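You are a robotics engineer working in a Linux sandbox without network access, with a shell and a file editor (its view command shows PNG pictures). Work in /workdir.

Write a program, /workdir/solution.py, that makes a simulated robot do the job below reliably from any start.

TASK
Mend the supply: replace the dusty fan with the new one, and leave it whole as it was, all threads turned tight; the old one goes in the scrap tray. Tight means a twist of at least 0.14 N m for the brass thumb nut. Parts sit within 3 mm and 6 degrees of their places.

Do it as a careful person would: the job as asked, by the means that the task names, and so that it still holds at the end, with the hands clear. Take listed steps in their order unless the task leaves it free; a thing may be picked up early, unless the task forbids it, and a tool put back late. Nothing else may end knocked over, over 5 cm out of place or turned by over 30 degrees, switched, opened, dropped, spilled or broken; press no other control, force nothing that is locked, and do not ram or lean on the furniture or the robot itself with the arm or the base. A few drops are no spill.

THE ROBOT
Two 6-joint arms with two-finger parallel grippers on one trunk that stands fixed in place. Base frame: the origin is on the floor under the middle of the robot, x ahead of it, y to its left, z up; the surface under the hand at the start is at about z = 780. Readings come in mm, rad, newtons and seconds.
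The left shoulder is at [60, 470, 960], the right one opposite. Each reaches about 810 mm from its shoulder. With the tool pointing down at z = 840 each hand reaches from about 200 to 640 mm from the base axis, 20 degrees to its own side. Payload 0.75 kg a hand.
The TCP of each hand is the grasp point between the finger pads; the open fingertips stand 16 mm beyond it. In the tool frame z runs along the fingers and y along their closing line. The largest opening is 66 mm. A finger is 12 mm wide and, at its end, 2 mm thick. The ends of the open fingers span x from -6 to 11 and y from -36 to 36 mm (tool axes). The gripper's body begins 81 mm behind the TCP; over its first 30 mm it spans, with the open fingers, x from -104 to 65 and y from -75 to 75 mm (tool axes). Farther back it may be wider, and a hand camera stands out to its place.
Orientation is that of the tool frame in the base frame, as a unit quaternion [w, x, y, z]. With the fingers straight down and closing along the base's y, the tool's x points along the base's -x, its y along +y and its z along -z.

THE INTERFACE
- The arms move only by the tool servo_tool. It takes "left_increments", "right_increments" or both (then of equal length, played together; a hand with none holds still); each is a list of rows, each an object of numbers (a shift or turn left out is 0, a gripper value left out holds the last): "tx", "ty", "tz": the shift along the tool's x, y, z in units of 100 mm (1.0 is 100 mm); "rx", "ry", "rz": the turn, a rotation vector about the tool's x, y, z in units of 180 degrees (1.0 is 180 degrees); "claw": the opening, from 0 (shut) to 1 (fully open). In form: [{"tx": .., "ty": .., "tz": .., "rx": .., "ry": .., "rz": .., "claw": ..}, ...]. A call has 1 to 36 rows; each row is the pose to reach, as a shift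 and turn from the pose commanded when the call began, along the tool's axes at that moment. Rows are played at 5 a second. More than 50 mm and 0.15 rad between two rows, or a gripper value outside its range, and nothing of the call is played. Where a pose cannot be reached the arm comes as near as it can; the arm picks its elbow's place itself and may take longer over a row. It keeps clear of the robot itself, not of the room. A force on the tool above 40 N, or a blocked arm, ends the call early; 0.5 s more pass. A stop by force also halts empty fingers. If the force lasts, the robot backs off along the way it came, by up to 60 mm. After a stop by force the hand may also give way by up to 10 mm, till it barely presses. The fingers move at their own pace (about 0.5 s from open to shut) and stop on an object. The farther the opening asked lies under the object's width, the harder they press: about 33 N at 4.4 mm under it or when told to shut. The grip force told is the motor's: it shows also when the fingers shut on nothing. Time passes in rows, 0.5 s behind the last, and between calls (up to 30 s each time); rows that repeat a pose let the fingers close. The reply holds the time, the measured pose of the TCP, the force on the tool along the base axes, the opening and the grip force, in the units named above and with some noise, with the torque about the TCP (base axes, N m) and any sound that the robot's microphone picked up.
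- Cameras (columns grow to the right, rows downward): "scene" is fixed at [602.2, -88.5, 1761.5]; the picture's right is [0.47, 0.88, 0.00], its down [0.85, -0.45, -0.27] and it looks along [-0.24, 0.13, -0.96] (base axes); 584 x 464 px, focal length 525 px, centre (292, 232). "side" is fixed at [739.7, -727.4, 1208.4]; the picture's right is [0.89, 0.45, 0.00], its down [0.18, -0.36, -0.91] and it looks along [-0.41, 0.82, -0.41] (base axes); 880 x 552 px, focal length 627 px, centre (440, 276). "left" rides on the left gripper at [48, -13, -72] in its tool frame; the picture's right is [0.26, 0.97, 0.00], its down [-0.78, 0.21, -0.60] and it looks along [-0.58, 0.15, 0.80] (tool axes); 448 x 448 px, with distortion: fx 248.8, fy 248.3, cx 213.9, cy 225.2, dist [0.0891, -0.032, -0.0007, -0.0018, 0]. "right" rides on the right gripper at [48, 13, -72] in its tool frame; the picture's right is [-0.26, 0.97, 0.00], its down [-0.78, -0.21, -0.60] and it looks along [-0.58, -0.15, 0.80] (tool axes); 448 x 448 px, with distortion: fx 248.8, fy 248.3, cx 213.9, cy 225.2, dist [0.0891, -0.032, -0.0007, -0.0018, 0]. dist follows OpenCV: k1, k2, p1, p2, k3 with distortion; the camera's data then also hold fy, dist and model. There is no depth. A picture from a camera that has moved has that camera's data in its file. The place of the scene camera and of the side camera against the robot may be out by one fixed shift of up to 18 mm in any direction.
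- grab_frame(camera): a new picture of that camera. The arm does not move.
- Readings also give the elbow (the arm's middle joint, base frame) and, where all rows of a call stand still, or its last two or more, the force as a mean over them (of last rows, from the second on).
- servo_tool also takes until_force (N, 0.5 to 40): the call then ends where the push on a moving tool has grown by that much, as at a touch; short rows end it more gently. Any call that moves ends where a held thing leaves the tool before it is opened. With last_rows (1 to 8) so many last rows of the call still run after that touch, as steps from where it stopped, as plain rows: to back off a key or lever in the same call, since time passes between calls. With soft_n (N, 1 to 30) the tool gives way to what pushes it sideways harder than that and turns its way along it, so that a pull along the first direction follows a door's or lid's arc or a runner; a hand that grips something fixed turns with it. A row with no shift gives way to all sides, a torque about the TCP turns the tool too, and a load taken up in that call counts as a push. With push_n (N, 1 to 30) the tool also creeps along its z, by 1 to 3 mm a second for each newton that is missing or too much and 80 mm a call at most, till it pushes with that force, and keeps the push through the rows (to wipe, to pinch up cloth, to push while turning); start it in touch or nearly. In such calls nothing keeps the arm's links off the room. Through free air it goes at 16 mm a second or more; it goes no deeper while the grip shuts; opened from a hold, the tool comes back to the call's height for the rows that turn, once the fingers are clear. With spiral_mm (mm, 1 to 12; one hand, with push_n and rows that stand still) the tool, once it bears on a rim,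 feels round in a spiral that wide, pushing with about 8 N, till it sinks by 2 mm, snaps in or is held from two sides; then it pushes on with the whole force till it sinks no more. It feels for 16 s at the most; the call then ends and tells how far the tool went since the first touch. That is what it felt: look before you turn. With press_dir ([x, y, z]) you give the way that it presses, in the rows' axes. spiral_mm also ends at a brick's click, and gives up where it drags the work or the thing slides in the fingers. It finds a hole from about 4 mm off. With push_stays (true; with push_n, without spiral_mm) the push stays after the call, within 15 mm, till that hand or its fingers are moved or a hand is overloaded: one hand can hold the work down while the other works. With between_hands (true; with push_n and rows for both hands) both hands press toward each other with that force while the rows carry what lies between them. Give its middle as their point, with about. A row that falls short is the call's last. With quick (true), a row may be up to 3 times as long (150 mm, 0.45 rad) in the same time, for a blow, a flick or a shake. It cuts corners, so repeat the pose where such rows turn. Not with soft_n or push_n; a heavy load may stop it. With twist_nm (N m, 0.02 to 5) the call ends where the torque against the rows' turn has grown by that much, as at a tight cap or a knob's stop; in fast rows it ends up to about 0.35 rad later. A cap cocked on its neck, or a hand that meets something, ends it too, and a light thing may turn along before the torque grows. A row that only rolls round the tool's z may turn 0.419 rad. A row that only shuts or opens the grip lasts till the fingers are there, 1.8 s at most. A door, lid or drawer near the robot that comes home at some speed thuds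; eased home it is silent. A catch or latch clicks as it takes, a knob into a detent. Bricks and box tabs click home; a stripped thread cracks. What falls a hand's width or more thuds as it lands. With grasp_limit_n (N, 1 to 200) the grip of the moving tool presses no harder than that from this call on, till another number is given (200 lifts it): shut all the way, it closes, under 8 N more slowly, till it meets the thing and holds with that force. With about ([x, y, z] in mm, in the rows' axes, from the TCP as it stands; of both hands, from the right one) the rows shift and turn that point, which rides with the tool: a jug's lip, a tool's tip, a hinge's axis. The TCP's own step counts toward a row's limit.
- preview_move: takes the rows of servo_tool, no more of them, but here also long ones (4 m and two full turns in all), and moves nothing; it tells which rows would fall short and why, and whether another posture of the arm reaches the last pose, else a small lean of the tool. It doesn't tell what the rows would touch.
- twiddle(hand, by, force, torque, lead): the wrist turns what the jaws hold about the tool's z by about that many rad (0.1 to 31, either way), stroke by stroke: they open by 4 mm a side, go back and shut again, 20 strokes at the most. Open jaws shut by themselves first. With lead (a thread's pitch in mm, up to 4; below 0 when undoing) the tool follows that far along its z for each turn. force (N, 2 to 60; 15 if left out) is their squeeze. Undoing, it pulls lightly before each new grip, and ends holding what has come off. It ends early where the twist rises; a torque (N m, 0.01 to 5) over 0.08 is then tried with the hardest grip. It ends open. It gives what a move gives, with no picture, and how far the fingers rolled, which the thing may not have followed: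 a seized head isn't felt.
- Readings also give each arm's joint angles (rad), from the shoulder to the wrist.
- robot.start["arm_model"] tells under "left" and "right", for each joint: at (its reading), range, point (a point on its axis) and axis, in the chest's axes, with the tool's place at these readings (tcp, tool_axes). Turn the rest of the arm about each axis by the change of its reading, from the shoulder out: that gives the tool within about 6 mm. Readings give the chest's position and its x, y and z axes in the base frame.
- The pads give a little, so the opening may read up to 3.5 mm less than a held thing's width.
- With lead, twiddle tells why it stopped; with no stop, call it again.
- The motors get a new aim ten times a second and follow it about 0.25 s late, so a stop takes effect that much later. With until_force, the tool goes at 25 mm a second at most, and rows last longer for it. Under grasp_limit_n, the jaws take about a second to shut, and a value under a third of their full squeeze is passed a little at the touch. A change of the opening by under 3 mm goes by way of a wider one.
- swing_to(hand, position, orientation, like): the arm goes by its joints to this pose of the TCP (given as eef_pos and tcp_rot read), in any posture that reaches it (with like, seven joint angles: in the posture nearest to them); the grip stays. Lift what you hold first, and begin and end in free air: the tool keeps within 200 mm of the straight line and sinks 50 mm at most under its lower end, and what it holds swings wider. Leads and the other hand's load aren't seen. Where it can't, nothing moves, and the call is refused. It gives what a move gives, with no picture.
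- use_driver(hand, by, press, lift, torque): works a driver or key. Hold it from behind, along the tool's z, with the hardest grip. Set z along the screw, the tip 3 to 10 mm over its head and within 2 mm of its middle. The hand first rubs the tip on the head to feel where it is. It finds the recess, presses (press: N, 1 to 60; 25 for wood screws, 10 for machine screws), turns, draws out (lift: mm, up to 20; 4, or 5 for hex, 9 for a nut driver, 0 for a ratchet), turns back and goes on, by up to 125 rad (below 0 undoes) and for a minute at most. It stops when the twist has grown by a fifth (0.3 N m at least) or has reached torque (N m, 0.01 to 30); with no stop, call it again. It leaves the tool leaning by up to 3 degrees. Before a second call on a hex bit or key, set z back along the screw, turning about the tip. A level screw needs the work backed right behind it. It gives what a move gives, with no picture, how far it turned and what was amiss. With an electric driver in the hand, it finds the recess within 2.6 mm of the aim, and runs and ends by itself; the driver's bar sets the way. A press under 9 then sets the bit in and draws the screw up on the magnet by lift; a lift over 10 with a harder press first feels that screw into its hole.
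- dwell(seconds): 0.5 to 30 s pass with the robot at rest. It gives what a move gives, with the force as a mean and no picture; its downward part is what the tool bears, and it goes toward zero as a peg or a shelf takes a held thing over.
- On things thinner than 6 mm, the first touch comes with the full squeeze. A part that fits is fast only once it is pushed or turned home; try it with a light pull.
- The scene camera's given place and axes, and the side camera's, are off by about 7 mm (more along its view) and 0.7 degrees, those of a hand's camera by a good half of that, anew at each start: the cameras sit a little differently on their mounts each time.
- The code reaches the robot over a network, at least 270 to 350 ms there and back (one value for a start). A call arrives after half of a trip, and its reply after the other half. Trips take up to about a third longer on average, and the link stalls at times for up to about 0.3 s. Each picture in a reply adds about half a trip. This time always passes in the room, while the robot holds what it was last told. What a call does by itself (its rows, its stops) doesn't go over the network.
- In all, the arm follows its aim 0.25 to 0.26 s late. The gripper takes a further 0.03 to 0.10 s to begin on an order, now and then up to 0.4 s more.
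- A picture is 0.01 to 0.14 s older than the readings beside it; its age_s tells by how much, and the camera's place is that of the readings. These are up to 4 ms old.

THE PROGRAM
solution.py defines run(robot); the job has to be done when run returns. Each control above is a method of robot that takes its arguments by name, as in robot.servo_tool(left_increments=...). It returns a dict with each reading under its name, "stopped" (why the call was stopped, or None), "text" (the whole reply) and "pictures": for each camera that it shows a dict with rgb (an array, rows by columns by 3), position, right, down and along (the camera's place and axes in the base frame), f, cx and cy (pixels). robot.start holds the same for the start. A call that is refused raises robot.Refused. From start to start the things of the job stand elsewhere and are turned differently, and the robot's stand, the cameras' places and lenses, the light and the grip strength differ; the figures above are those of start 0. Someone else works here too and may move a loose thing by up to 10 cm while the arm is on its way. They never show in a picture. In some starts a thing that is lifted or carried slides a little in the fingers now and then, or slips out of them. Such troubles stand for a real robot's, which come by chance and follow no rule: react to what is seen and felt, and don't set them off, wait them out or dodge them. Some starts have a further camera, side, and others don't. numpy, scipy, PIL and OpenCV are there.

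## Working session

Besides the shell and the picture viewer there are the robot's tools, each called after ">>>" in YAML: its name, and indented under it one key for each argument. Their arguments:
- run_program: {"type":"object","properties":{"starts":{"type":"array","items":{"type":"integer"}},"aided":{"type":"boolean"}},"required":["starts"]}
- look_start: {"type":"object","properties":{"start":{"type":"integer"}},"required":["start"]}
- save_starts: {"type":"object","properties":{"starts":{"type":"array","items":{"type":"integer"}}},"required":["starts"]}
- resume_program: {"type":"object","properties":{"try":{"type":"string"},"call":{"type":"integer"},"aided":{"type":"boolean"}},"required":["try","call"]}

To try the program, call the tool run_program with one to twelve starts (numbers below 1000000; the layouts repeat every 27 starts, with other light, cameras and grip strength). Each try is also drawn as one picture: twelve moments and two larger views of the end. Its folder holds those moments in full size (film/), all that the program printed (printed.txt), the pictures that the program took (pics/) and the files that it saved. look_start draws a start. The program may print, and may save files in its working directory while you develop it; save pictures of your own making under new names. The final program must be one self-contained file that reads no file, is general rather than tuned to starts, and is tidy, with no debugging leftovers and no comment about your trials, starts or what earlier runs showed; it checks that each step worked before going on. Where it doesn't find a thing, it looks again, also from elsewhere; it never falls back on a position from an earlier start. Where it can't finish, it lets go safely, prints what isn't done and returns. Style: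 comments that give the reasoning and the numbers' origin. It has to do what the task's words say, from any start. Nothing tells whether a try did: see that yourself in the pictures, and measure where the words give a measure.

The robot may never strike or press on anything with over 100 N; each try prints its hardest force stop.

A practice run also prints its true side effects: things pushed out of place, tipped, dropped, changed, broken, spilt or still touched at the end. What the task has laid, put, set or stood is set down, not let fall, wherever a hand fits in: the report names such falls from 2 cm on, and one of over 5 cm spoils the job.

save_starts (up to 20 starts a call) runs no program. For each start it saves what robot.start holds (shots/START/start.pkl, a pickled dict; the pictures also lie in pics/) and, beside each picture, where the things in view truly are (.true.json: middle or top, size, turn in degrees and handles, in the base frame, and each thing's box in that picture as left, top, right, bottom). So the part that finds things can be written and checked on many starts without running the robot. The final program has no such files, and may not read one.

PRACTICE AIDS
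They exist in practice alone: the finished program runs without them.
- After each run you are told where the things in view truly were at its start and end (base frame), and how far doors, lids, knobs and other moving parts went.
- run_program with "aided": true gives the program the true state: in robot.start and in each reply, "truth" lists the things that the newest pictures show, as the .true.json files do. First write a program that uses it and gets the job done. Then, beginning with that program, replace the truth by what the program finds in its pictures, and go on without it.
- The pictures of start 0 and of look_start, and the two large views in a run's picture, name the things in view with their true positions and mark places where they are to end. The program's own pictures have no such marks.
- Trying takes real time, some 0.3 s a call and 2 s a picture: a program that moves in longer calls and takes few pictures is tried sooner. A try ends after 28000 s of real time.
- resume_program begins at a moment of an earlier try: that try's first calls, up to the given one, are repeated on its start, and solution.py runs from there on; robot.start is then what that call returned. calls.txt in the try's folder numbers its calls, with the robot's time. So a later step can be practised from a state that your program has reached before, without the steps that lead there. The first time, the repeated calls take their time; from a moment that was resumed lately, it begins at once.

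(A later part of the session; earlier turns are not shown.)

```bash
cd /workdir; wc -l src/*.py; cat src/a_head.py src/b_edges.py
```

```text
   72 src/a_head.py
  247 src/b_edges.py
  119 src/c_models.py
   72 src/d_kin.py
   41 src/d_parts.py
  269 src/e_arm.py
   77 src/f_lid.py
   85 src/g_scene.py
   88 src/h_bench.py
 1070 total
import cv2
import numpy as np
from scipy.spatial.transform import Rotation


# ---------------------------------------------------------------------------------------------
# Rigid motions.  Poses are 4 x 4 matrices, lengths are in mm.
# ---------------------------------------------------------------------------------------------

def pose(R=None, p=(0, 0, 0)):
    T = np.eye(4)
    if R is not None:
        T[:3, :3] = R
    T[:3, 3] = p
    return T


def shift(x, y, z):
    return pose(None, (x, y, z))


def rot(vector):
    return cv2.Rodrigues(np.asarray(vector, float))[0]


def rotvec(R):
    return Rotation.from_matrix(R[:3, :3]).as_rotvec()


def flat(x, y, z, yaw):
    """Pose of a thing that lies level, turned by yaw (rad) about the vertical."""
    return pose(rot((0, 0, yaw)), (x, y, z))


def inv(T):
    return pose(T[:3, :3].T, -T[:3, :3].T @ T[:3, 3])


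def apply(T, points):
    return np.asarray(points, float) @ T[:3, :3].T + T[:3, 3]


def small(T):
    """The six numbers (shift, rotation vector) of a pose."""
    return np.concatenate([T[:3, 3], rotvec(T)])


def from_small(v):
    return pose(rot(v[3:]), v[:3])


def yaw_of(T):
    return np.arctan2(T[1, 0], T[0, 0])


def tilt_of(T):
    """Angle (degrees) between a pose's z and the z of the frame that it is given in."""
    return np.degrees(np.arccos(np.clip(T[2, 2], -1, 1)))


def wrap(angle, period=2 * np.pi):
    return (angle + period / 2) % period - period / 2


def norm(v):
    return float(np.linalg.norm(v))


def unit(v):
    v = np.asarray(v, float)
    return v / np.maximum(np.linalg.norm(v, axis=-1, keepdims=True), 1e-9)


# ---------------------------------------------------------------------------------------------
# Pictures, and fitting the known edges of a thing to them
# ---------------------------------------------------------------------------------------------

class View:
    """One picture with its lens, and the camera's pose as the robot gives it."""

    def __init__(self, picture):
        self.rgb = np.asarray(picture["rgb"], np.float32) / 255
        self.height, self.width = self.rgb.shape[:2]
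        self.f = np.array([picture["f"], picture.get("fy") or picture["f"]], float)
        self.centre = np.array([picture["cx"], picture["cy"]], float) - 0.5
        dist = picture.get("dist")
        self.dist = np.zeros(5) if dist is None else np.asarray(dist, float)
        u, _, vt = np.linalg.svd(np.stack([picture[k] for k in ("right", "down", "along")], 1))
        self.given = pose(u @ vt, picture["position"])

    def project(self, points):
        """Pixels of points given in the camera's frame; far outside for what cannot be seen."""
        z = points[..., 2]
        x, y = points[..., 0] / np.maximum(z, 1), points[..., 1] / np.maximum(z, 1)
        k1, k2, p1, p2, k3 = self.dist
        r2 = np.minimum(x * x + y * y, 2.2)     # the lens formula folds back beyond the picture
        gain = 1 + r2 * (k1 + r2 * (k2 + r2 * k3))
        return self.centre + self.f * np.stack([x * gain + 2 * p1 * x * y + p2 * (r2 + 2 * x * x),
                                                y * gain + 2 * p2 * x * y + p1 * (r2 + 2 * y * y)], -1)

    def inside(self, pixels, margin=1.0):
        return np.all((pixels >= margin) & (pixels <= [self.width - 1 - margin, self.height - 1 - margin]), -1)

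    def sample(self, pixels, image=None):
        """Colours at an array of pixels whose last axis is (column, row)."""
        image = self.rgb if image is None else image
        grid = np.clip(pixels, -1e4, 1e4).astype(np.float32).reshape(pixels.shape[0], -1, 2)
        values = cv2.remap(image, grid, None, cv2.INTER_LINEAR, borderMode=cv2.BORDER_REPLICATE)
        return values.reshape(pixels.shape[:-1] + image.shape[2:])

    def mask(self, solids):
        """The pixels covered by convex solids, each given by points in the camera's frame."""
        covered = np.zeros((self.height, self.width), np.uint8)
        for points in solids:
            hull = cv2.convexHull(np.clip(self.project(points), -3000, 3000).round().astype(np.int32))
            cv2.fillConvexPoly(covered, hull, 1)
        return covered


# How the colour changes across an edge, towards its normal, as weights of red, green and blue.
ANY = np.zeros(3)
LIGHTER = np.ones(3) / np.sqrt(3)
BLUER = unit([-1, 0, 1])
REDDER = unit([0.5, -1, 0])


class Edges:
    """Points on a thing's edges, each with the edge's direction, its normal and its contrast."""

    def __init__(self):
        self.points, self.along, self.across, self.contrast = (np.zeros((0, 3)) for _ in range(4))
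        self.group = np.zeros(0, "U8")

    def add(self, group, points, along, across, contrast):
        for name, new in (("points", points), ("along", along), ("across", across), ("contrast", contrast)):
            setattr(self, name, np.vstack([getattr(self, name), np.broadcast_to(new, points.shape)]))
        self.group = np.append(self.group, [group] * len(points))
        return self

    def line(self, group, a, b, across, contrast, step):
        a, b = np.asarray(a, float), np.asarray(b, float)
        count = max(1, round(norm(b - a) / step))
        part = (np.arange(count)[:, None] + 0.5) / count
        return self.add(group, a + part * (b - a), unit(b - a), across, contrast)

    def circle(self, group, centre, radius, contrast, count):
        angle = (np.arange(count) + 0.5) * 2 * np.pi / count
        out = np.stack([np.cos(angle), np.sin(angle), 0 * angle], 1)
        return self.add(group, centre + radius * out, np.cross([0, 0, 1], out), out, contrast)

    def rectangle(self, group, centre, half_x, half_y, contrast, step, corner=0.0):
        x, y = np.eye(3)[:2]
        for out, along, far, half in ((x, y, half_x, half_y), (y, x, half_y, half_x)):
            for side in (-1, 1):
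                middle = centre + side * far * out
                self.line(group, middle - (half - corner) * along, middle + (half - corner) * along,
                          side * out, contrast, step)
        return self

    def where(self, keep):
        part = Edges()
        for name in vars(part):
            setattr(part, name, getattr(self, name)[keep])
        return part

    def joined(self, other, T, group):
        """These edges with those of another thing that lies at T."""
        R = T[:3, :3].T
        return self.where(slice(None)).add(group, apply(T, other.points), other.along @ R, other.across @ R,
                                           other.contrast)

    def in_picture(self, view, T):
        """Pixels and unit normals in the picture, for the thing at T in the camera's frame."""
        points = apply(T, self.points)
        pixels = view.project(points)
        along = unit(view.project(points + 0.1 * self.along @ T[:3, :3].T) - pixels)
        across = view.project(points + 0.1 * self.across @ T[:3, :3].T) - pixels
        normals = along[:, ::-1] * [1, -1]
        return pixels, normals * np.where(np.sum(normals * across, 1) < 0, -1, 1)[:, None]

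    def visible(self, view, T, hidden=None):
        pixels = view.project(apply(T, self.points))
        keep = view.inside(pixels, 3)
        if hidden is not None:
            keep &= view.sample(pixels, hidden.astype(np.float32)) < 0.01
        return self.where(keep)


def edge_strength(view, edges, pixels, normals, offsets):
    """How well the picture shows each edge, at some offsets (px) along the edge's normal."""
    along = normals[:, ::-1] * [1, -1]
    grid = (pixels[:, None, None, None] + offsets[:, None, None, None] * normals[:, None, None, None]
            + np.array([-0.75, 0.75])[:, None, None] * normals[:, None, None, None]
            + np.array([-1.0, 0, 1])[:, None] * along[:, None, None, None])
    colours = view.sample(grid)
    step = colours[:, :, 1].mean(2) - colours[:, :, 0].mean(2)
    drift = colours[:, :, :, 2].mean(2) - colours[:, :, :, 0].mean(2)
    signed = np.einsum("nsc,nc->ns", step, edges.contrast)
    strength = np.where(edges.contrast.any(1)[:, None], signed, np.linalg.norm(step, axis=2))
    # An edge that runs across the expected one, such as the wood's grain, counts for less.
    return strength - 0.5 * np.linalg.norm(drift, axis=2), strength


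def match_edges(view, edges, T, reach, least=0.02):
    """For each point the best edge within reach (px): its pixel, the normal, and if there is one."""
    pixels, normals = edges.in_picture(view, T)
    offsets = np.arange(-reach - 0.5, reach + 0.75, 0.5)
    quality, strength = edge_strength(view, edges, pixels, normals, offsets)
    before, middle, after = strength[:, :-2], strength[:, 1:-1], strength[:, 2:]
    peaks = (middle >= before) & (middle > after) & (quality[:, 1:-1] > least)
    score = np.where(peaks, quality[:, 1:-1] / (1 + (offsets[1:-1] / reach) ** 2), 0)
    best = score.argmax(1)
    a, b, c = (v[np.arange(len(best)), best] for v in (before, middle, after))
    offset = offsets[1:-1][best] + 0.25 * (a - c) / np.minimum(a - 2 * b + c, -1e-6)
    return pixels + offset[:, None] * normals, normals, score.max(1) > 0


class Fit:
    """A fitted pose in the camera's frame, with what speaks for it."""

    def __init__(self, T, edges, agrees, spread):
        self.T, self.edges, self.agrees, self.spread = T, edges, agrees, spread
        self.count = int(agrees.sum())

    def share(self, *groups):
        """The part of the visible points (of these groups) that lie on an edge in the picture."""
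        chosen = np.isin(self.edges.group, groups) if groups else np.ones(len(self.agrees), bool)
        return float(self.agrees[chosen].mean()) if chosen.sum() >= 4 else 0.0


def fit_edges(view, edges, T, sigma, hidden=None, reaches=(4, 3, 2, 1.5), prior=None):
    """Moves the pose T till the edges lie on those in the picture.

    sigma (six numbers, mm and degrees, in the thing's own axes) is how far the pose may be from
    the prior; it holds the directions that the visible edges leave open."""
    prior = T if prior is None else prior
    weight = 1 / (np.asarray(sigma, float) * [1, 1, 1, np.pi / 180, np.pi / 180, np.pi / 180]) ** 2
    nudges = [from_small(v) for v in np.eye(6) * 1e-4]
    information = np.diag(weight)
    for reach in reaches:
        seen = edges.visible(view, T, hidden)
        if len(seen.points) < 8:
            return Fit(T, seen, np.zeros(len(seen.points), bool), np.linalg.inv(information))
        targets, normals, found = match_edges(view, seen, T, reach)

        def misses(candidate):
            return np.sum((view.project(apply(candidate, seen.points)) - targets) * normals, 1)

        for _ in range(4):
            miss = misses(T)
            slopes = np.stack([misses(T @ nudge) - miss for nudge in nudges], 1) / 1e-4
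            # Neighbouring points share their errors, so each counts as good to 1 px only.
            trust = found / (1 + (miss / (0.3 * reach)) ** 2)
            information = slopes.T @ (trust[:, None] * slopes) + np.diag(weight)
            T = T @ from_small(-np.linalg.solve(information,
                                                slopes.T @ (trust * miss) + weight * small(inv(prior) @ T)))
    return Fit(T, seen, found & (np.abs(misses(T)) < 0.8), np.linalg.inv(information))


class Chart:
    """A picture redrawn on a plane, for a coarse search: there a thing keeps its shape as it moves."""

    def __init__(self, view, plane, half, hidden=None):
        self.plane, self.eye = plane, inv(plane)[:3, 3]
        self.step = 1.4 * norm(self.eye) / view.f[0]        # mm for a cell, a little over a pixel
        self.middle = int(half / self.step)
        x, y = np.meshgrid(*[np.arange(-self.middle, self.middle + 1) * self.step] * 2)
        pixels = view.project(apply(plane, np.stack([x, y, 0 * x], -1)))
        self.rgb = view.sample(pixels, cv2.GaussianBlur(view.rgb, (0, 0), 0.7))
        self.seen = view.inside(pixels)
        if hidden is not None:
            self.seen &= view.sample(pixels, hidden.astype(np.float32)) < 0.01
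        self.slopes = [cv2.Sobel(self.rgb, cv2.CV_32F, *d, scale=1 / 8) for d in ((1, 0), (0, 1))]
        self.votes = {}

    def cells(self, points):
        """Where points in the plane's frame appear in the chart (column, row)."""
        seen_at = self.eye + (points - self.eye) * (self.eye[2] / (self.eye[2] - points[..., 2:]))
        return seen_at[..., :2] / self.step + self.middle

    def votes_for(self, direction, contrast):
        """From 0 to 1 for each cell: is there an edge with this normal (in 16ths of a turn) near by?"""
        key = (direction, *contrast)
        if key not in self.votes:
            c, s = np.float32([np.cos(direction * np.pi / 8), np.sin(direction * np.pi / 8)])
            across = c * self.slopes[0] + s * self.slopes[1]
            along = np.linalg.norm(s * self.slopes[0] - c * self.slopes[1], axis=2)
            strength = across @ contrast.astype(np.float32) if contrast.any() else np.linalg.norm(across, axis=2)
            votes = np.clip((strength - along) / (np.abs(strength) + 0.025), 0, 1) * self.seen
            self.votes[key] = (votes + cv2.dilate(votes, np.ones((3, 3)))) / 2
        return self.votes[key]

    def search(self, edges, poses, reach, count=1):
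        """Slides the thing from each pose by up to reach (mm) in the plane; the best places first."""
        reach, found = int(reach / self.step), []
        for T in poses:
            local = inv(self.plane) @ T
            points = apply(local, edges.points)
            cells = self.cells(points)
            along, across = (self.cells(points + 0.1 * d @ local[:3, :3].T) - cells
                             for d in (edges.along, edges.across))
            normals = along[:, ::-1] * [1, -1]
            normals *= np.sign(np.sum(normals * across, 1))[:, None]
            directions = np.round(np.arctan2(normals[:, 1], normals[:, 0]) * 8 / np.pi).astype(int) % 16
            total = np.zeros((2 * reach + 1,) * 2, np.float32)
            for (u, v), direction, contrast in zip(cells.round().astype(int), directions, edges.contrast):
                if reach <= min(u, v) and max(u, v) <= 2 * self.middle - reach:
                    total += self.votes_for(direction, contrast)[v - reach:v + reach + 1, u - reach:u + reach + 1]
            scale = self.step * (1 - points[:, 2].mean() / self.eye[2])
            for _ in range(count):
                v, u = np.unravel_index(total.argmax(), total.shape)
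                found.append((total[v, u], self.plane @ shift((u - reach) * scale, (v - reach) * scale, 0) @ local))
                cv2.circle(total, (int(u), int(v)), 4, 0, -1)
        found.sort(key=lambda pair: -pair[0])
        distinct = []
        for _, T in found:
            if all(norm(T[:3, 3] - other[:3, 3]) > 4 * self.step for other in distinct):
                distinct.append(T)
        return distinct[:count]
```

```bash
cd /workdir; cat src/c_models.py src/d_kin.py src/d_parts.py
```

```text
# ---------------------------------------------------------------------------------------------
# The things' shapes
# ---------------------------------------------------------------------------------------------

FULL_GAP = 66.0
TABLE_Z = 780.0
LID_HEIGHT = 50.0
LID_HALF = (75.0, 43.0)
SEAT = np.array([25.0, 0.0, 0.0])
STUDS = np.array([[5.0, -20.0, 0.0], [45.0, 20.0, 0.0]])
STUD_HEIGHT = 35.0
HALF = 25.0
FAN_HEIGHT, GUARD_HEIGHT, NUT_HEIGHT = 20.0, 7.0, 14.0
NUT_RADIUS = 10.0
TRAY_HALF, TRAY_HEIGHT, TRAY_FLOOR = (65.0, 55.0), 28.0, 4.0


def box(x0, x1, y0, y1, z0, z1):
    return np.array([(x, y, z) for x in (x0, x1) for y in (y0, y1) for z in (z0, z1)], float)


def drum(centre, radius, z0, z1):
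    angle = np.arange(12) * np.pi / 6
    return np.array([(radius * np.cos(a), radius * np.sin(a), z) for a in angle for z in (z0, z1)]) + centre


LID_TINT = unit([-0.2, 0.1, 1])


def lid_edges():
    edges = Edges()
    for x in np.arange(-66, -23, 6):
        for side in (-1, 1):
            edges.line("slot", (x + side * 1.2, -26, 0), (x + side * 1.2, 26, 0), (side, 0, 0), LIGHTER, 6.5)
            edges.line("slot end", (x - 0.2, side * 28, 0), (x + 0.2, side * 28, 0), (0, side, 0), LIGHTER, 1)
    for x in (-69, 69):
        for y in (-37, 37):
            edges.circle("screw", (x, y, 0), 2.05, LIGHTER, 8)
    return edges.rectangle("outline", np.array([0, 0, -1.1]), 74.15, 42.15, -LID_TINT, 2.5, corner=2)


LID = lid_edges()


def frame_edges(z, bore, tint):
    """What fans and guard share: a square top with a round opening and four corner holes."""
    edges = Edges().rectangle("outline", np.array([0, 0, z]), 24.85, 24.85, -tint, 2.5, corner=1.5)
    for x in (-20, 20):
        for y in (-20, 20):
            edges.circle("hole", (x, y, z), 2.4, LIGHTER, 10)
    return edges.circle("bore", (0, 0, z), bore, LIGHTER, 56)


def fan_edges(tint):
    return frame_edges(FAN_HEIGHT, 22.95, tint).circle("label", (0, 0, FAN_HEIGHT - 0.5), 10.5, -LIGHTER, 28)


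def guard_edges():
    edges = frame_edges(GUARD_HEIGHT, 22.3, ANY)
    for radius in (11.5, 17.5):
        for side in (-1, 1):
            edges.circle("ring", (0, 0, GUARD_HEIGHT), radius + 0.85 * side, -side * LIGHTER, 32)
    edges = edges.where((edges.group == "outline") | (np.abs(edges.points[:, :2]).min(1) > 2.0))
    for along, across in (np.eye(3)[[0, 1]], np.eye(3)[[1, 0]]):
        for far in (-20.3, -14.5, -8.5, 8.5, 14.5, 20.3):
            for side in (-1, 1):
                middle = far * along + side * across + (0, 0, GUARD_HEIGHT)
                edges.add("bar", middle[None], along, side * across, -LIGHTER)
    return edges


def nut_edges(eye):
    """The outline of a thumb nut's head, and its hole, as seen from the point eye."""
    near = unit([eye[0], eye[1], 0])
    top = Edges().circle("rim", (0, 0, NUT_HEIGHT - 0.4), 9.7, ANY, 64)
    low = Edges().circle("skirt", (0, 0, 4.0), 9.7, ANY, 64)
    edges = top.where(top.across @ near < 0.2).joined(low.where(low.across @ near > 0.3), np.eye(4), "skirt")
    return edges.circle("hole", (0, 0, NUT_HEIGHT), 2.1, ANY, 16)


def tray_edges(eye):
    """The tray's outline against the table: its foot where a wall faces the eye, else its rim."""
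    rim, foot = (Edges().rectangle("outline", np.array([0, 0, z]), *TRAY_HALF, -REDDER, 5, corner=10)
                 for z in (TRAY_HEIGHT, 0))
    facing = np.sum((eye - rim.points) * rim.across, 1) > 0
    return rim.where(~facing).joined(foot.where(facing), np.eye(4), "outline")


OPENING = Edges().circle("top", (0, 0, 0), 22.0, LIGHTER, 56)


def finger_edges(gap):
    """The three edges that outline each fingertip, in the tool's frame."""
    edges = Edges()
    for side in (-1, 1):
        def point(x, y, z):
            return np.array([x, side * (gap / 2 + y), z])
        edges.line("tip", point(7.3, 0.0, 15.4), point(-0.5, -0.15, 15.0), (0, 0, 1), LIGHTER, 0.8)
        edges.line("back", point(-2.17, 0.0, 12.95), point(-13.87, 3.2, -21.05), (-1, 0, 0), LIGHTER, 1.8)
        edges.line("front", point(8.74, 2.33, 13.2), point(14.79, 13.78, -14.8), (1, 0, 0), LIGHTER, 1.5)
    return edges


def finger_solids(gap):
    """Each finger as a convex solid, 1 mm too large, up to where it leaves the picture."""
    solids = []
    for side in (-1, 1):
        tip = box(-2.5, 9.3, -1, 2.6, 16, 16)
        root = box(-23, 22.5, 4.5, 28, -45, -45)
        solids.append((np.vstack([tip, root]) + [0, gap / 2, 0]) * [1, side, 1])
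    return solids


def nominal_mount(side):
    """The hand camera in the tool's frame: 50 mm off the axis, 15 degrees round it, 72 mm back."""
    turn = rot((0, 0, np.radians(15 if side == "right" else -15)))
    return pose(turn @ [[0, -0.8, -0.6], [1, 0, 0], [0, -0.6, 0.8]], turn @ [50, 0, -72])


# ---------------------------------------------------------------------------------------------
# The arm's kinematics
# ---------------------------------------------------------------------------------------------

class Chain:
    """Forward and inverse kinematics of one arm, from the model that the robot gives."""

    def __init__(self, model, chest):
        self.used = [i for i, axis in enumerate(model["axis"]) if norm(axis) > 0.5]
        self.at = np.array(model["at"])[self.used]
        self.range = np.array(model["range"])[self.used]
        self.points = apply(chest, np.array(model["point"])[self.used])
        self.axes = unit(np.array(model["axis"])[self.used] @ chest[:3, :3].T)
        u, _, vt = np.linalg.svd(np.array(model["tool_axes"]).T)
        self.tool = chest @ pose(u @ vt, model["tcp"])
        self.shoulder = self.points[1]
        self.span = norm(self.points[2] - self.points[1]) + norm(self.points[4] - self.points[2])
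        upper, fore = self.points[2] - self.points[1], self.points[4] - self.points[2]
        self.straight = self.at[2] - np.arccos(unit(upper) @ unit(fore))    # the elbow's reading then
        self.hand_length = norm(self.tool[:3, 3] - self.points[4])

    def forward(self, q):
        """The tool's pose and the Jacobian (shift and turn in base axes for each joint)."""
        T, points, axes = np.eye(4), [], []
        for angle, point, axis in zip(q - self.at, self.points, self.axes):
            points.append(apply(T, point))
            axes.append(T[:3, :3] @ axis)
            R = rot(axis * angle)
            T = T @ pose(R, point - R @ point)
        T = T @ self.tool
        return T, np.hstack([np.cross(axes, T[:3, 3] - points), axes]).T

    def inverse(self, T, q):
        """The joint angles next to q that give the pose T (whatever their ranges), or None."""
        q = np.array(q, float)
        for _ in range(40):
            now, jacobian = self.forward(q)
            error = difference(T, now)
            if norm(error[:3]) < 0.005 and norm(error[3:]) < 2e-5:
                return q
            step = np.linalg.lstsq(jacobian, error, rcond=None)[0]
            q += step * min(1, 0.3 / np.abs(step).max())
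        return None

    def facing(self, T):
        """Joint angles to start from for the pose T: the waist and the hand are turned towards it."""
        def bearing(v):
            return np.arctan2(v[1], v[0])
        q = self.at.copy()
        turn = wrap(bearing(self.wrist(T) - self.shoulder) - bearing(self.wrist(self.tool) - self.shoulder))
        q[0] += turn * self.axes[0, 2]
        q[5] += wrap(yaw_of(T) - yaw_of(self.tool) - turn) * self.axes[5, 2]
        return q

    def wrist(self, T):
        return T[:3, 3] - self.hand_length * T[:3, 2]

    def slack(self, T):
        """By how many mm the arm could still stretch with the tool at T."""
        return self.span - norm(self.wrist(T) - self.shoulder)


def difference(A, B):
    """From pose B to pose A: the shift and the rotation vector, in the axes that they are given in."""
    return np.concatenate([A[:3, 3] - B[:3, 3], rotvec(A[:3, :3] @ B[:3, :3].T)])


def moved(T, d):
    """The pose that lies by the difference d from T."""
    return pose(rot(d[3:]) @ T[:3, :3], T[:3, 3] + d[:3])


class Kind:
    """A kind of loose thing.  Its origin is the middle of its underside."""

    def __init__(self, name, half, height, edges, symmetry, pads=None):
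        self.name, self.half, self.height, self.symmetry = name, np.broadcast_to(half, 2), height, symmetry
        self.edges_from = edges if callable(edges) else lambda eye: edges
        self.pads = pads        # how far over its underside the middle of the finger pads goes
        self.round = symmetry == 0
        self.opening = 32.0 if self.round else FULL_GAP

    def solid(self, margin):
        if self.round:
            return drum((0, 0, 0), self.half[0] + margin, -margin, self.height + margin)
        x, y = self.half + margin
        return box(-x, x, -y, y, -margin, self.height + margin)

    def refined(self, view, T, hidden, sigma, prior):
        fit = fit_edges(view, self.edges_from(inv(T)[:3, 3]), T, sigma, hidden, prior=prior)
        marks = [fit.share(group) for group in set(fit.edges.group) - {"skirt", "bar"}
                 if np.sum(fit.edges.group == group) >= 8]
        fit.score = (np.mean(marks) + min(marks)) / 2 if marks and fit.count >= 20 else 0.0
        return fit

    def fits(self, view, guess, hidden, doubt, sigma, turn):
        """Fits near the guess: first from the guess itself, then from a search within doubt (mm)
        and turn (degrees) of it.  sigma is as for fit_edges."""
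        yield self.refined(view, guess, hidden, sigma, guess)
        edges = self.edges_from(inv(guess)[:3, 3])
        turns = [0] if self.round else np.radians(np.linspace(-turn, turn, 1 + 2 * int(np.ceil(turn / 5))))
        poses = [guess @ flat(0, 0, rise * sigma[2], angle) for angle in turns for rise in (-1, 0, 1)]
        chart = Chart(view, guess @ shift(0, 0, self.height), doubt + 1.8 * self.half[0] + 10, hidden)
        found = [self.refined(view, T, hidden, sigma, T) for T in chart.search(edges, poses, doubt, 5)]
        yield from sorted(found, key=lambda fit: -fit.score)


NUT = Kind("thumb nut", NUT_RADIUS, NUT_HEIGHT, nut_edges, 0, pads=8.5)
GUARD = Kind("guard", HALF, GUARD_HEIGHT, guard_edges(), 4, pads=7.0)
OLD_FAN = Kind("dusty fan", HALF, FAN_HEIGHT, fan_edges(ANY), 4, pads=10.0)
NEW_FAN = Kind("new fan", HALF, FAN_HEIGHT, fan_edges(BLUER), 4, pads=10.0)
TRAY = Kind("scrap tray", TRAY_HALF, TRAY_HEIGHT, tray_edges, 2)
```

```bash
cd /workdir; cat src/e_arm.py
```

```text
# ---------------------------------------------------------------------------------------------
# One arm: moving it, and knowing where its tool truly is
# ---------------------------------------------------------------------------------------------

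class Trouble(Exception):
    """A step did not work, and the job cannot go on as planned."""


class Slipped(Trouble):
    """What a hand held has left its jaws."""

    def __init__(self, arm):
        super().__init__(f"the {arm.held.kind.name} slipped out of the {arm.side} hand")
        self.arm = arm


DOWN = pose(np.diag([-1.0, 1.0, -1.0]))     # the tool over a level frame, fingers down
TIP = 15.2
TICK = 2 * np.pi / 4096
MOST_ROLL = 3.03
# How far the aim must lead each joint (rad) before it turns, downwards and upwards in its angle.
LEAD = np.array([[-2.5, -28, -6, -3, -5, -3], [2.5, 4, 7, 3, 3, 3]]) / 1000
LEAD_ROOM = np.array([5, 16, 14, 10, 10, 10]) / 1000


class Arm:
    def __init__(self, robot, side, latest):
        self.robot, self.side, self.latest = robot, side, latest
        chest = pose(np.array(latest["chest axes"]).T, latest["chest position"])
        self.chain = Chain(latest["arm_model"][side], chest)
        self.aim = self.read
        self.lead = LEAD.copy()
        self.error = np.zeros(6)                # from the read pose to the true one
        self.mount = inv(nominal_mount(side))   # the tool in the camera's frame
        self.mount_share = 0.0                  # how much of the fingers' outline speaks for that
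        self.held, self.hold = None, None       # the part in the jaws, and its pose in the tool's frame

    def reading(self, name):
        return np.array(self.latest[f"{self.side}_{name}"], float)

    @property
    def read(self):
        w, x, y, z = self.reading("tcp_rot")
        return pose(Rotation.from_quat([x, y, z, w]).as_matrix(), self.reading("eef_pos"))

    @property
    def joints(self):
        return self.reading("joint angles")[self.chain.used]

    @property
    def gap(self):
        return float(self.reading("finger_gap"))

    @property
    def tool(self):
        return moved(self.read, self.error)

    @property
    def camera(self):
        return self.tool @ inv(self.mount)

    def as_read(self, T):
        return moved(T, -self.error)

    def call(self, control, **arguments):
        reply = getattr(self.robot, control)(**arguments)
        self.latest.update(reply)
        return reply

    def play(self, aims, gap=None, **options):
        """Plays the poses as rows.  Gives why they did not all run, or None."""
        poses = []
        for aim in aims:
            before = poses[-1] if poses else self.aim
            step = small(inv(before) @ aim)
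            rolls = norm(step[:5]) < 1e-3
            count = int(max(norm(step[:3]) / 49, norm(step[3:]) / (0.415 if rolls else 0.148))) + 1
            poses += [before @ from_small(step * k / count) for k in range(1, count + 1)]
        for first in range(0, len(poses), 36):
            batch = poses[first:first + 36]
            claw = {} if gap is None else {"claw": gap / FULL_GAP}
            steps = [small(inv(self.aim) @ aim) / np.repeat([100, np.pi], 3) for aim in batch]
            rows = [dict(zip(("tx", "ty", "tz", "rx", "ry", "rz"), step.tolist()), **claw) for step in steps]
            reply = self.call("servo_tool", **{f"{self.side}_increments": rows}, **options)
            stop = reply["stopped"] or ("out of reach" if "out of reach" in reply["text"] else None)
            self.aim = self.read if stop else batch[-1]
            if self.held and self.gap < 2 * self.held.kind.half[0] - 6:
                raise Slipped(self)
            if stop:
                return stop
        return None

    @property
    def roll_sign(self):
        return float(np.sign(self.chain.axes[5] @ self.chain.tool[:3, 2]))

    @property
    def aims(self):
        """The angles that the joints are told to take."""
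        aims = self.chain.inverse(self.aim, self.joints)
        return self.joints if aims is None else aims

    def pose_for(self, aims):
        aims = np.clip(aims, self.chain.range[:, 0] + 0.004, self.chain.range[:, 1] - 0.004)
        aims[2] = max(aims[2], self.chain.straight + 0.05)
        return self.chain.forward(aims)[0]

    def with_shoulder(self, lead):
        """The present aim, but with the shoulder's leading its angle by so much (rad)."""
        aims = self.aims
        aims[1] = self.joints[1] + lead
        return self.pose_for(aims)

    @property
    def resting(self):
        """An aim under which the arm stays where it is."""
        return self.with_shoulder(self.lead[:, 1].mean())

    @property
    def bearing(self):
        """An aim under which the tool just begins to sink."""
        return self.with_shoulder(self.lead[1, 1])

    def follow(self, path, gap=None):
        """Runs through joint angles, each aim leading its joint in the way that it has to turn.

        The shoulder goes on creeping while its aim leads, so its lead is taken back at the end."""
        q, leads, rows = self.joints, self.aims - self.joints, []
        moving = np.ptp([q] + path, axis=0) > TICK / 2
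        for angles in path:
            leads = np.select([moving & (angles > q + 1e-5), moving & (angles < q - 1e-5)], self.lead[::-1], leads)
            q = angles
            rows.append(self.pose_for(q + leads))
        leads[1] = self.lead[:, 1].mean()
        return self.play(rows + rows[-1:] * 2 + [self.pose_for(q + leads)], gap)

    def leaned(self, T):
        """The true pose T, leaning about its TCP no more than it takes to bring it within reach."""
        for _ in range(5):
            short = 3 - self.chain.slack(self.as_read(T))
            if short > 0:
                axis = np.cross(T[:3, 2], unit(self.chain.wrist(T) - self.chain.shoulder))
                T = pose(rot(axis / (axis @ axis) * short / self.chain.hand_length) @ T[:3, :3], T[:3, 3])
        return T

    def way(self, goal, step):
        """Joint angles that lead to a pose in steps of at most so many mm, easing in and out.

        The wrist goes in a straight line, which stays within reach if both ends do, and the hand
        rolls whichever way keeps its last joint within range."""
        q = self.joints
        start, wrist = self.chain.forward(q)[0], self.chain.wrist
        swing = np.cross(start[:3, 2], goal[:3, 2])
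        swing = unit(swing) * np.arctan2(norm(swing), start[:3, 2] @ goal[:3, 2])
        travel = max(norm(goal[:3, 3] - start[:3, 3]), norm(wrist(goal) - wrist(start)))
        roll = rotvec((rot(swing) @ start[:3, :3]).T @ goal[:3, :3])[2]
        count = int(np.ceil(1.25 * max(travel / step, norm(swing) / 0.1, min(abs(roll), 0.8) / 0.12, 0.1)))
        parts = np.arange(1, count + 1) / count
        parts -= 0.25 * np.sin(2 * np.pi * parts) / (2 * np.pi)
        path = []
        for t in parts:
            R = rot(swing * t) @ start[:3, :3]
            point = wrist(start) + t * (wrist(goal) - wrist(start)) + self.chain.hand_length * R[:, 2]
            q = self.chain.inverse(pose(R, point), q)
            if q is None:
                raise Trouble(f"the {self.side} hand cannot reach {goal[:3, 3].round()}")
            path.append(q)
        roll = np.clip(wrap(q[5] + self.roll_sign * roll), -MOST_ROLL, MOST_ROLL) - q[5]
        # Rows that only roll may be three times as fast, so most of a long roll comes first.
        ahead = np.sign(roll) * max(abs(roll) - 0.1 * count, 0)
        ahead = ahead if abs(ahead) > 0.5 else 0.0
        ahead = np.clip(self.joints[5] + ahead, -MOST_ROLL, MOST_ROLL) - self.joints[5] if ahead else 0.0
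        return ahead, [q + np.eye(6)[5] * (ahead + t * (roll - ahead)) for q, t in zip(path, parts)]

    def move(self, goal, gap=None, step=35, may_stop=False):
        """To a true pose, as near as the soft joints get at one go (2 to 3 mm)."""
        target = self.as_read(self.leaned(goal))
        ahead, path = self.way(target, step)
        stop = None
        if ahead:
            stop = self.play(self.roll_rows(self.resting, ahead * self.roll_sign), gap)
            path = self.way(target, step)[1]
        stop = stop or self.follow(path, gap)
        if stop and not may_stop:
            raise Trouble(f"the {self.side} hand was stopped: {stop}")
        return stop

    def raise_by(self, height, step, **options):
        return self.move(shift(0, 0, height) @ self.tool, step=step, **options)

    def turn_joints(self, change, learn=True):
        """A small move by the joints, which also learns the lead that each one needs."""
        before = self.joints
        stop = self.follow([before + change])
        if learn and not stop:
            for j in np.flatnonzero(np.abs(change) > TICK / 2):
                way, short = int(change[j] > 0), before[j] + change[j] - self.joints[j]
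                if (self.joints[j] - before[j]) * np.sign(change[j]) < TICK / 2:
                    short = np.sign(change[j]) * max(1.5 * abs(short), 3 * TICK)
                self.lead[way, j] += 0.5 * short
                self.lead[1 - way, j] += 0.2 * short
            self.lead = np.clip(self.lead, LEAD - LEAD_ROOM, LEAD + LEAD_ROOM)

    def tap(self, down):
        """Lowers (or lifts) the tool by a few mm with the shoulder alone; gives how far it went."""
        change, before = np.zeros(6), self.read[2, 3]
        change[1] = -down / self.chain.forward(self.joints)[1][2, 1]
        self.turn_joints(change, learn=False)
        return before - self.read[2, 3]

    def correct(self, d, height, learn=True):
        """Moves the tool by a few mm, with as few joints as will do.

        Every joint that turns stops up to 1 mm off at the tool.  The waist and the wrist's pitch
        are the finest, and the shoulder alone moves the tool almost straight up or down; the price
        is a third of a degree of tilt for each mm along the arm."""
        jacobian = self.chain.forward(self.joints)[1]
        joints = [0, 4, 5] + ([1] if abs(d[2]) > height else [])
        rows = [0, 1, 5] + ([2] if abs(d[2]) > height else [])
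        change = np.zeros(6)
        change[joints] = np.linalg.solve(jacobian[np.ix_(rows, joints)], d[rows])
        self.turn_joints(change, learn)

    def roll_rows(self, start, angle):
        count = int(np.ceil(abs(angle) / 0.41))
        return [start @ flat(0, 0, 0, angle * k / count) for k in range(1, count + 1)]

    def set_gap(self, gap):
        self.play([self.resting] * 3, gap)

    def swing(self, T):
        """To a pose by the robot's own joint move, after which the aim is known exactly."""
        x, y, z, w = Rotation.from_matrix(T[:3, :3]).as_quat()
        self.call("swing_to", hand=self.side, position=T[:3, 3].tolist(), orientation=[w, x, y, z])
        self.aim = T

    def picture(self):
        view = View(self.robot.grab_frame(camera=self.side)["pictures"][self.side])
        if self.mount_share < 0.97 and self.gap > FULL_GAP - 3:
            self.calibrate(view)
        return view

    def calibrate(self, view):
        """Finds the tool in the camera's frame from the outline of the open fingers."""
        edges, nominal = finger_edges(self.gap), inv(nominal_mount(self.side))
        rough = Chart(view, shift(*nominal[:3, 3]), 100).search(edges, [nominal], 9)[0]
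        fit = fit_edges(view, edges, rough, (5, 5, 5, 0.3, 0.3, 0.3), reaches=(14, 10, 6, 3, 2, 1.5), prior=nominal)
        if fit.share() > max(self.mount_share, 0.7):
            self.mount, self.mount_share = fit.T, fit.share()

    def fingers(self):
        return [apply(self.mount, solid) for solid in finger_solids(self.gap)]

    def in_front(self):
        """What hides the things beyond the hand from its camera."""
        held = [apply(self.mount @ self.hold, self.held.kind.solid(1.5))] if self.held else []
        return self.fingers() + held

    def sees(self, T, height, tilt=1.0, depth=1.0):
        """The place of a level thing at a known height that is seen at T in the camera's frame.

        That it is level and how high it lies tell how far the arm's readings are off; tilt and
        depth (0 to 1) are how much the fit is trusted in these."""
        self.error[3:] += tilt * np.cross((self.camera @ T)[:3, 2], [0, 0, 1])
        self.error[2] += depth * (height - (self.camera @ T)[2, 3])
        seen, eye = self.camera @ T, self.camera[:3, 3]
        point = eye + (seen[:3, 3] - eye) * (height - eye[2]) / (seen[2, 3] - eye[2])
        return flat(*point, yaw_of(seen))
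```

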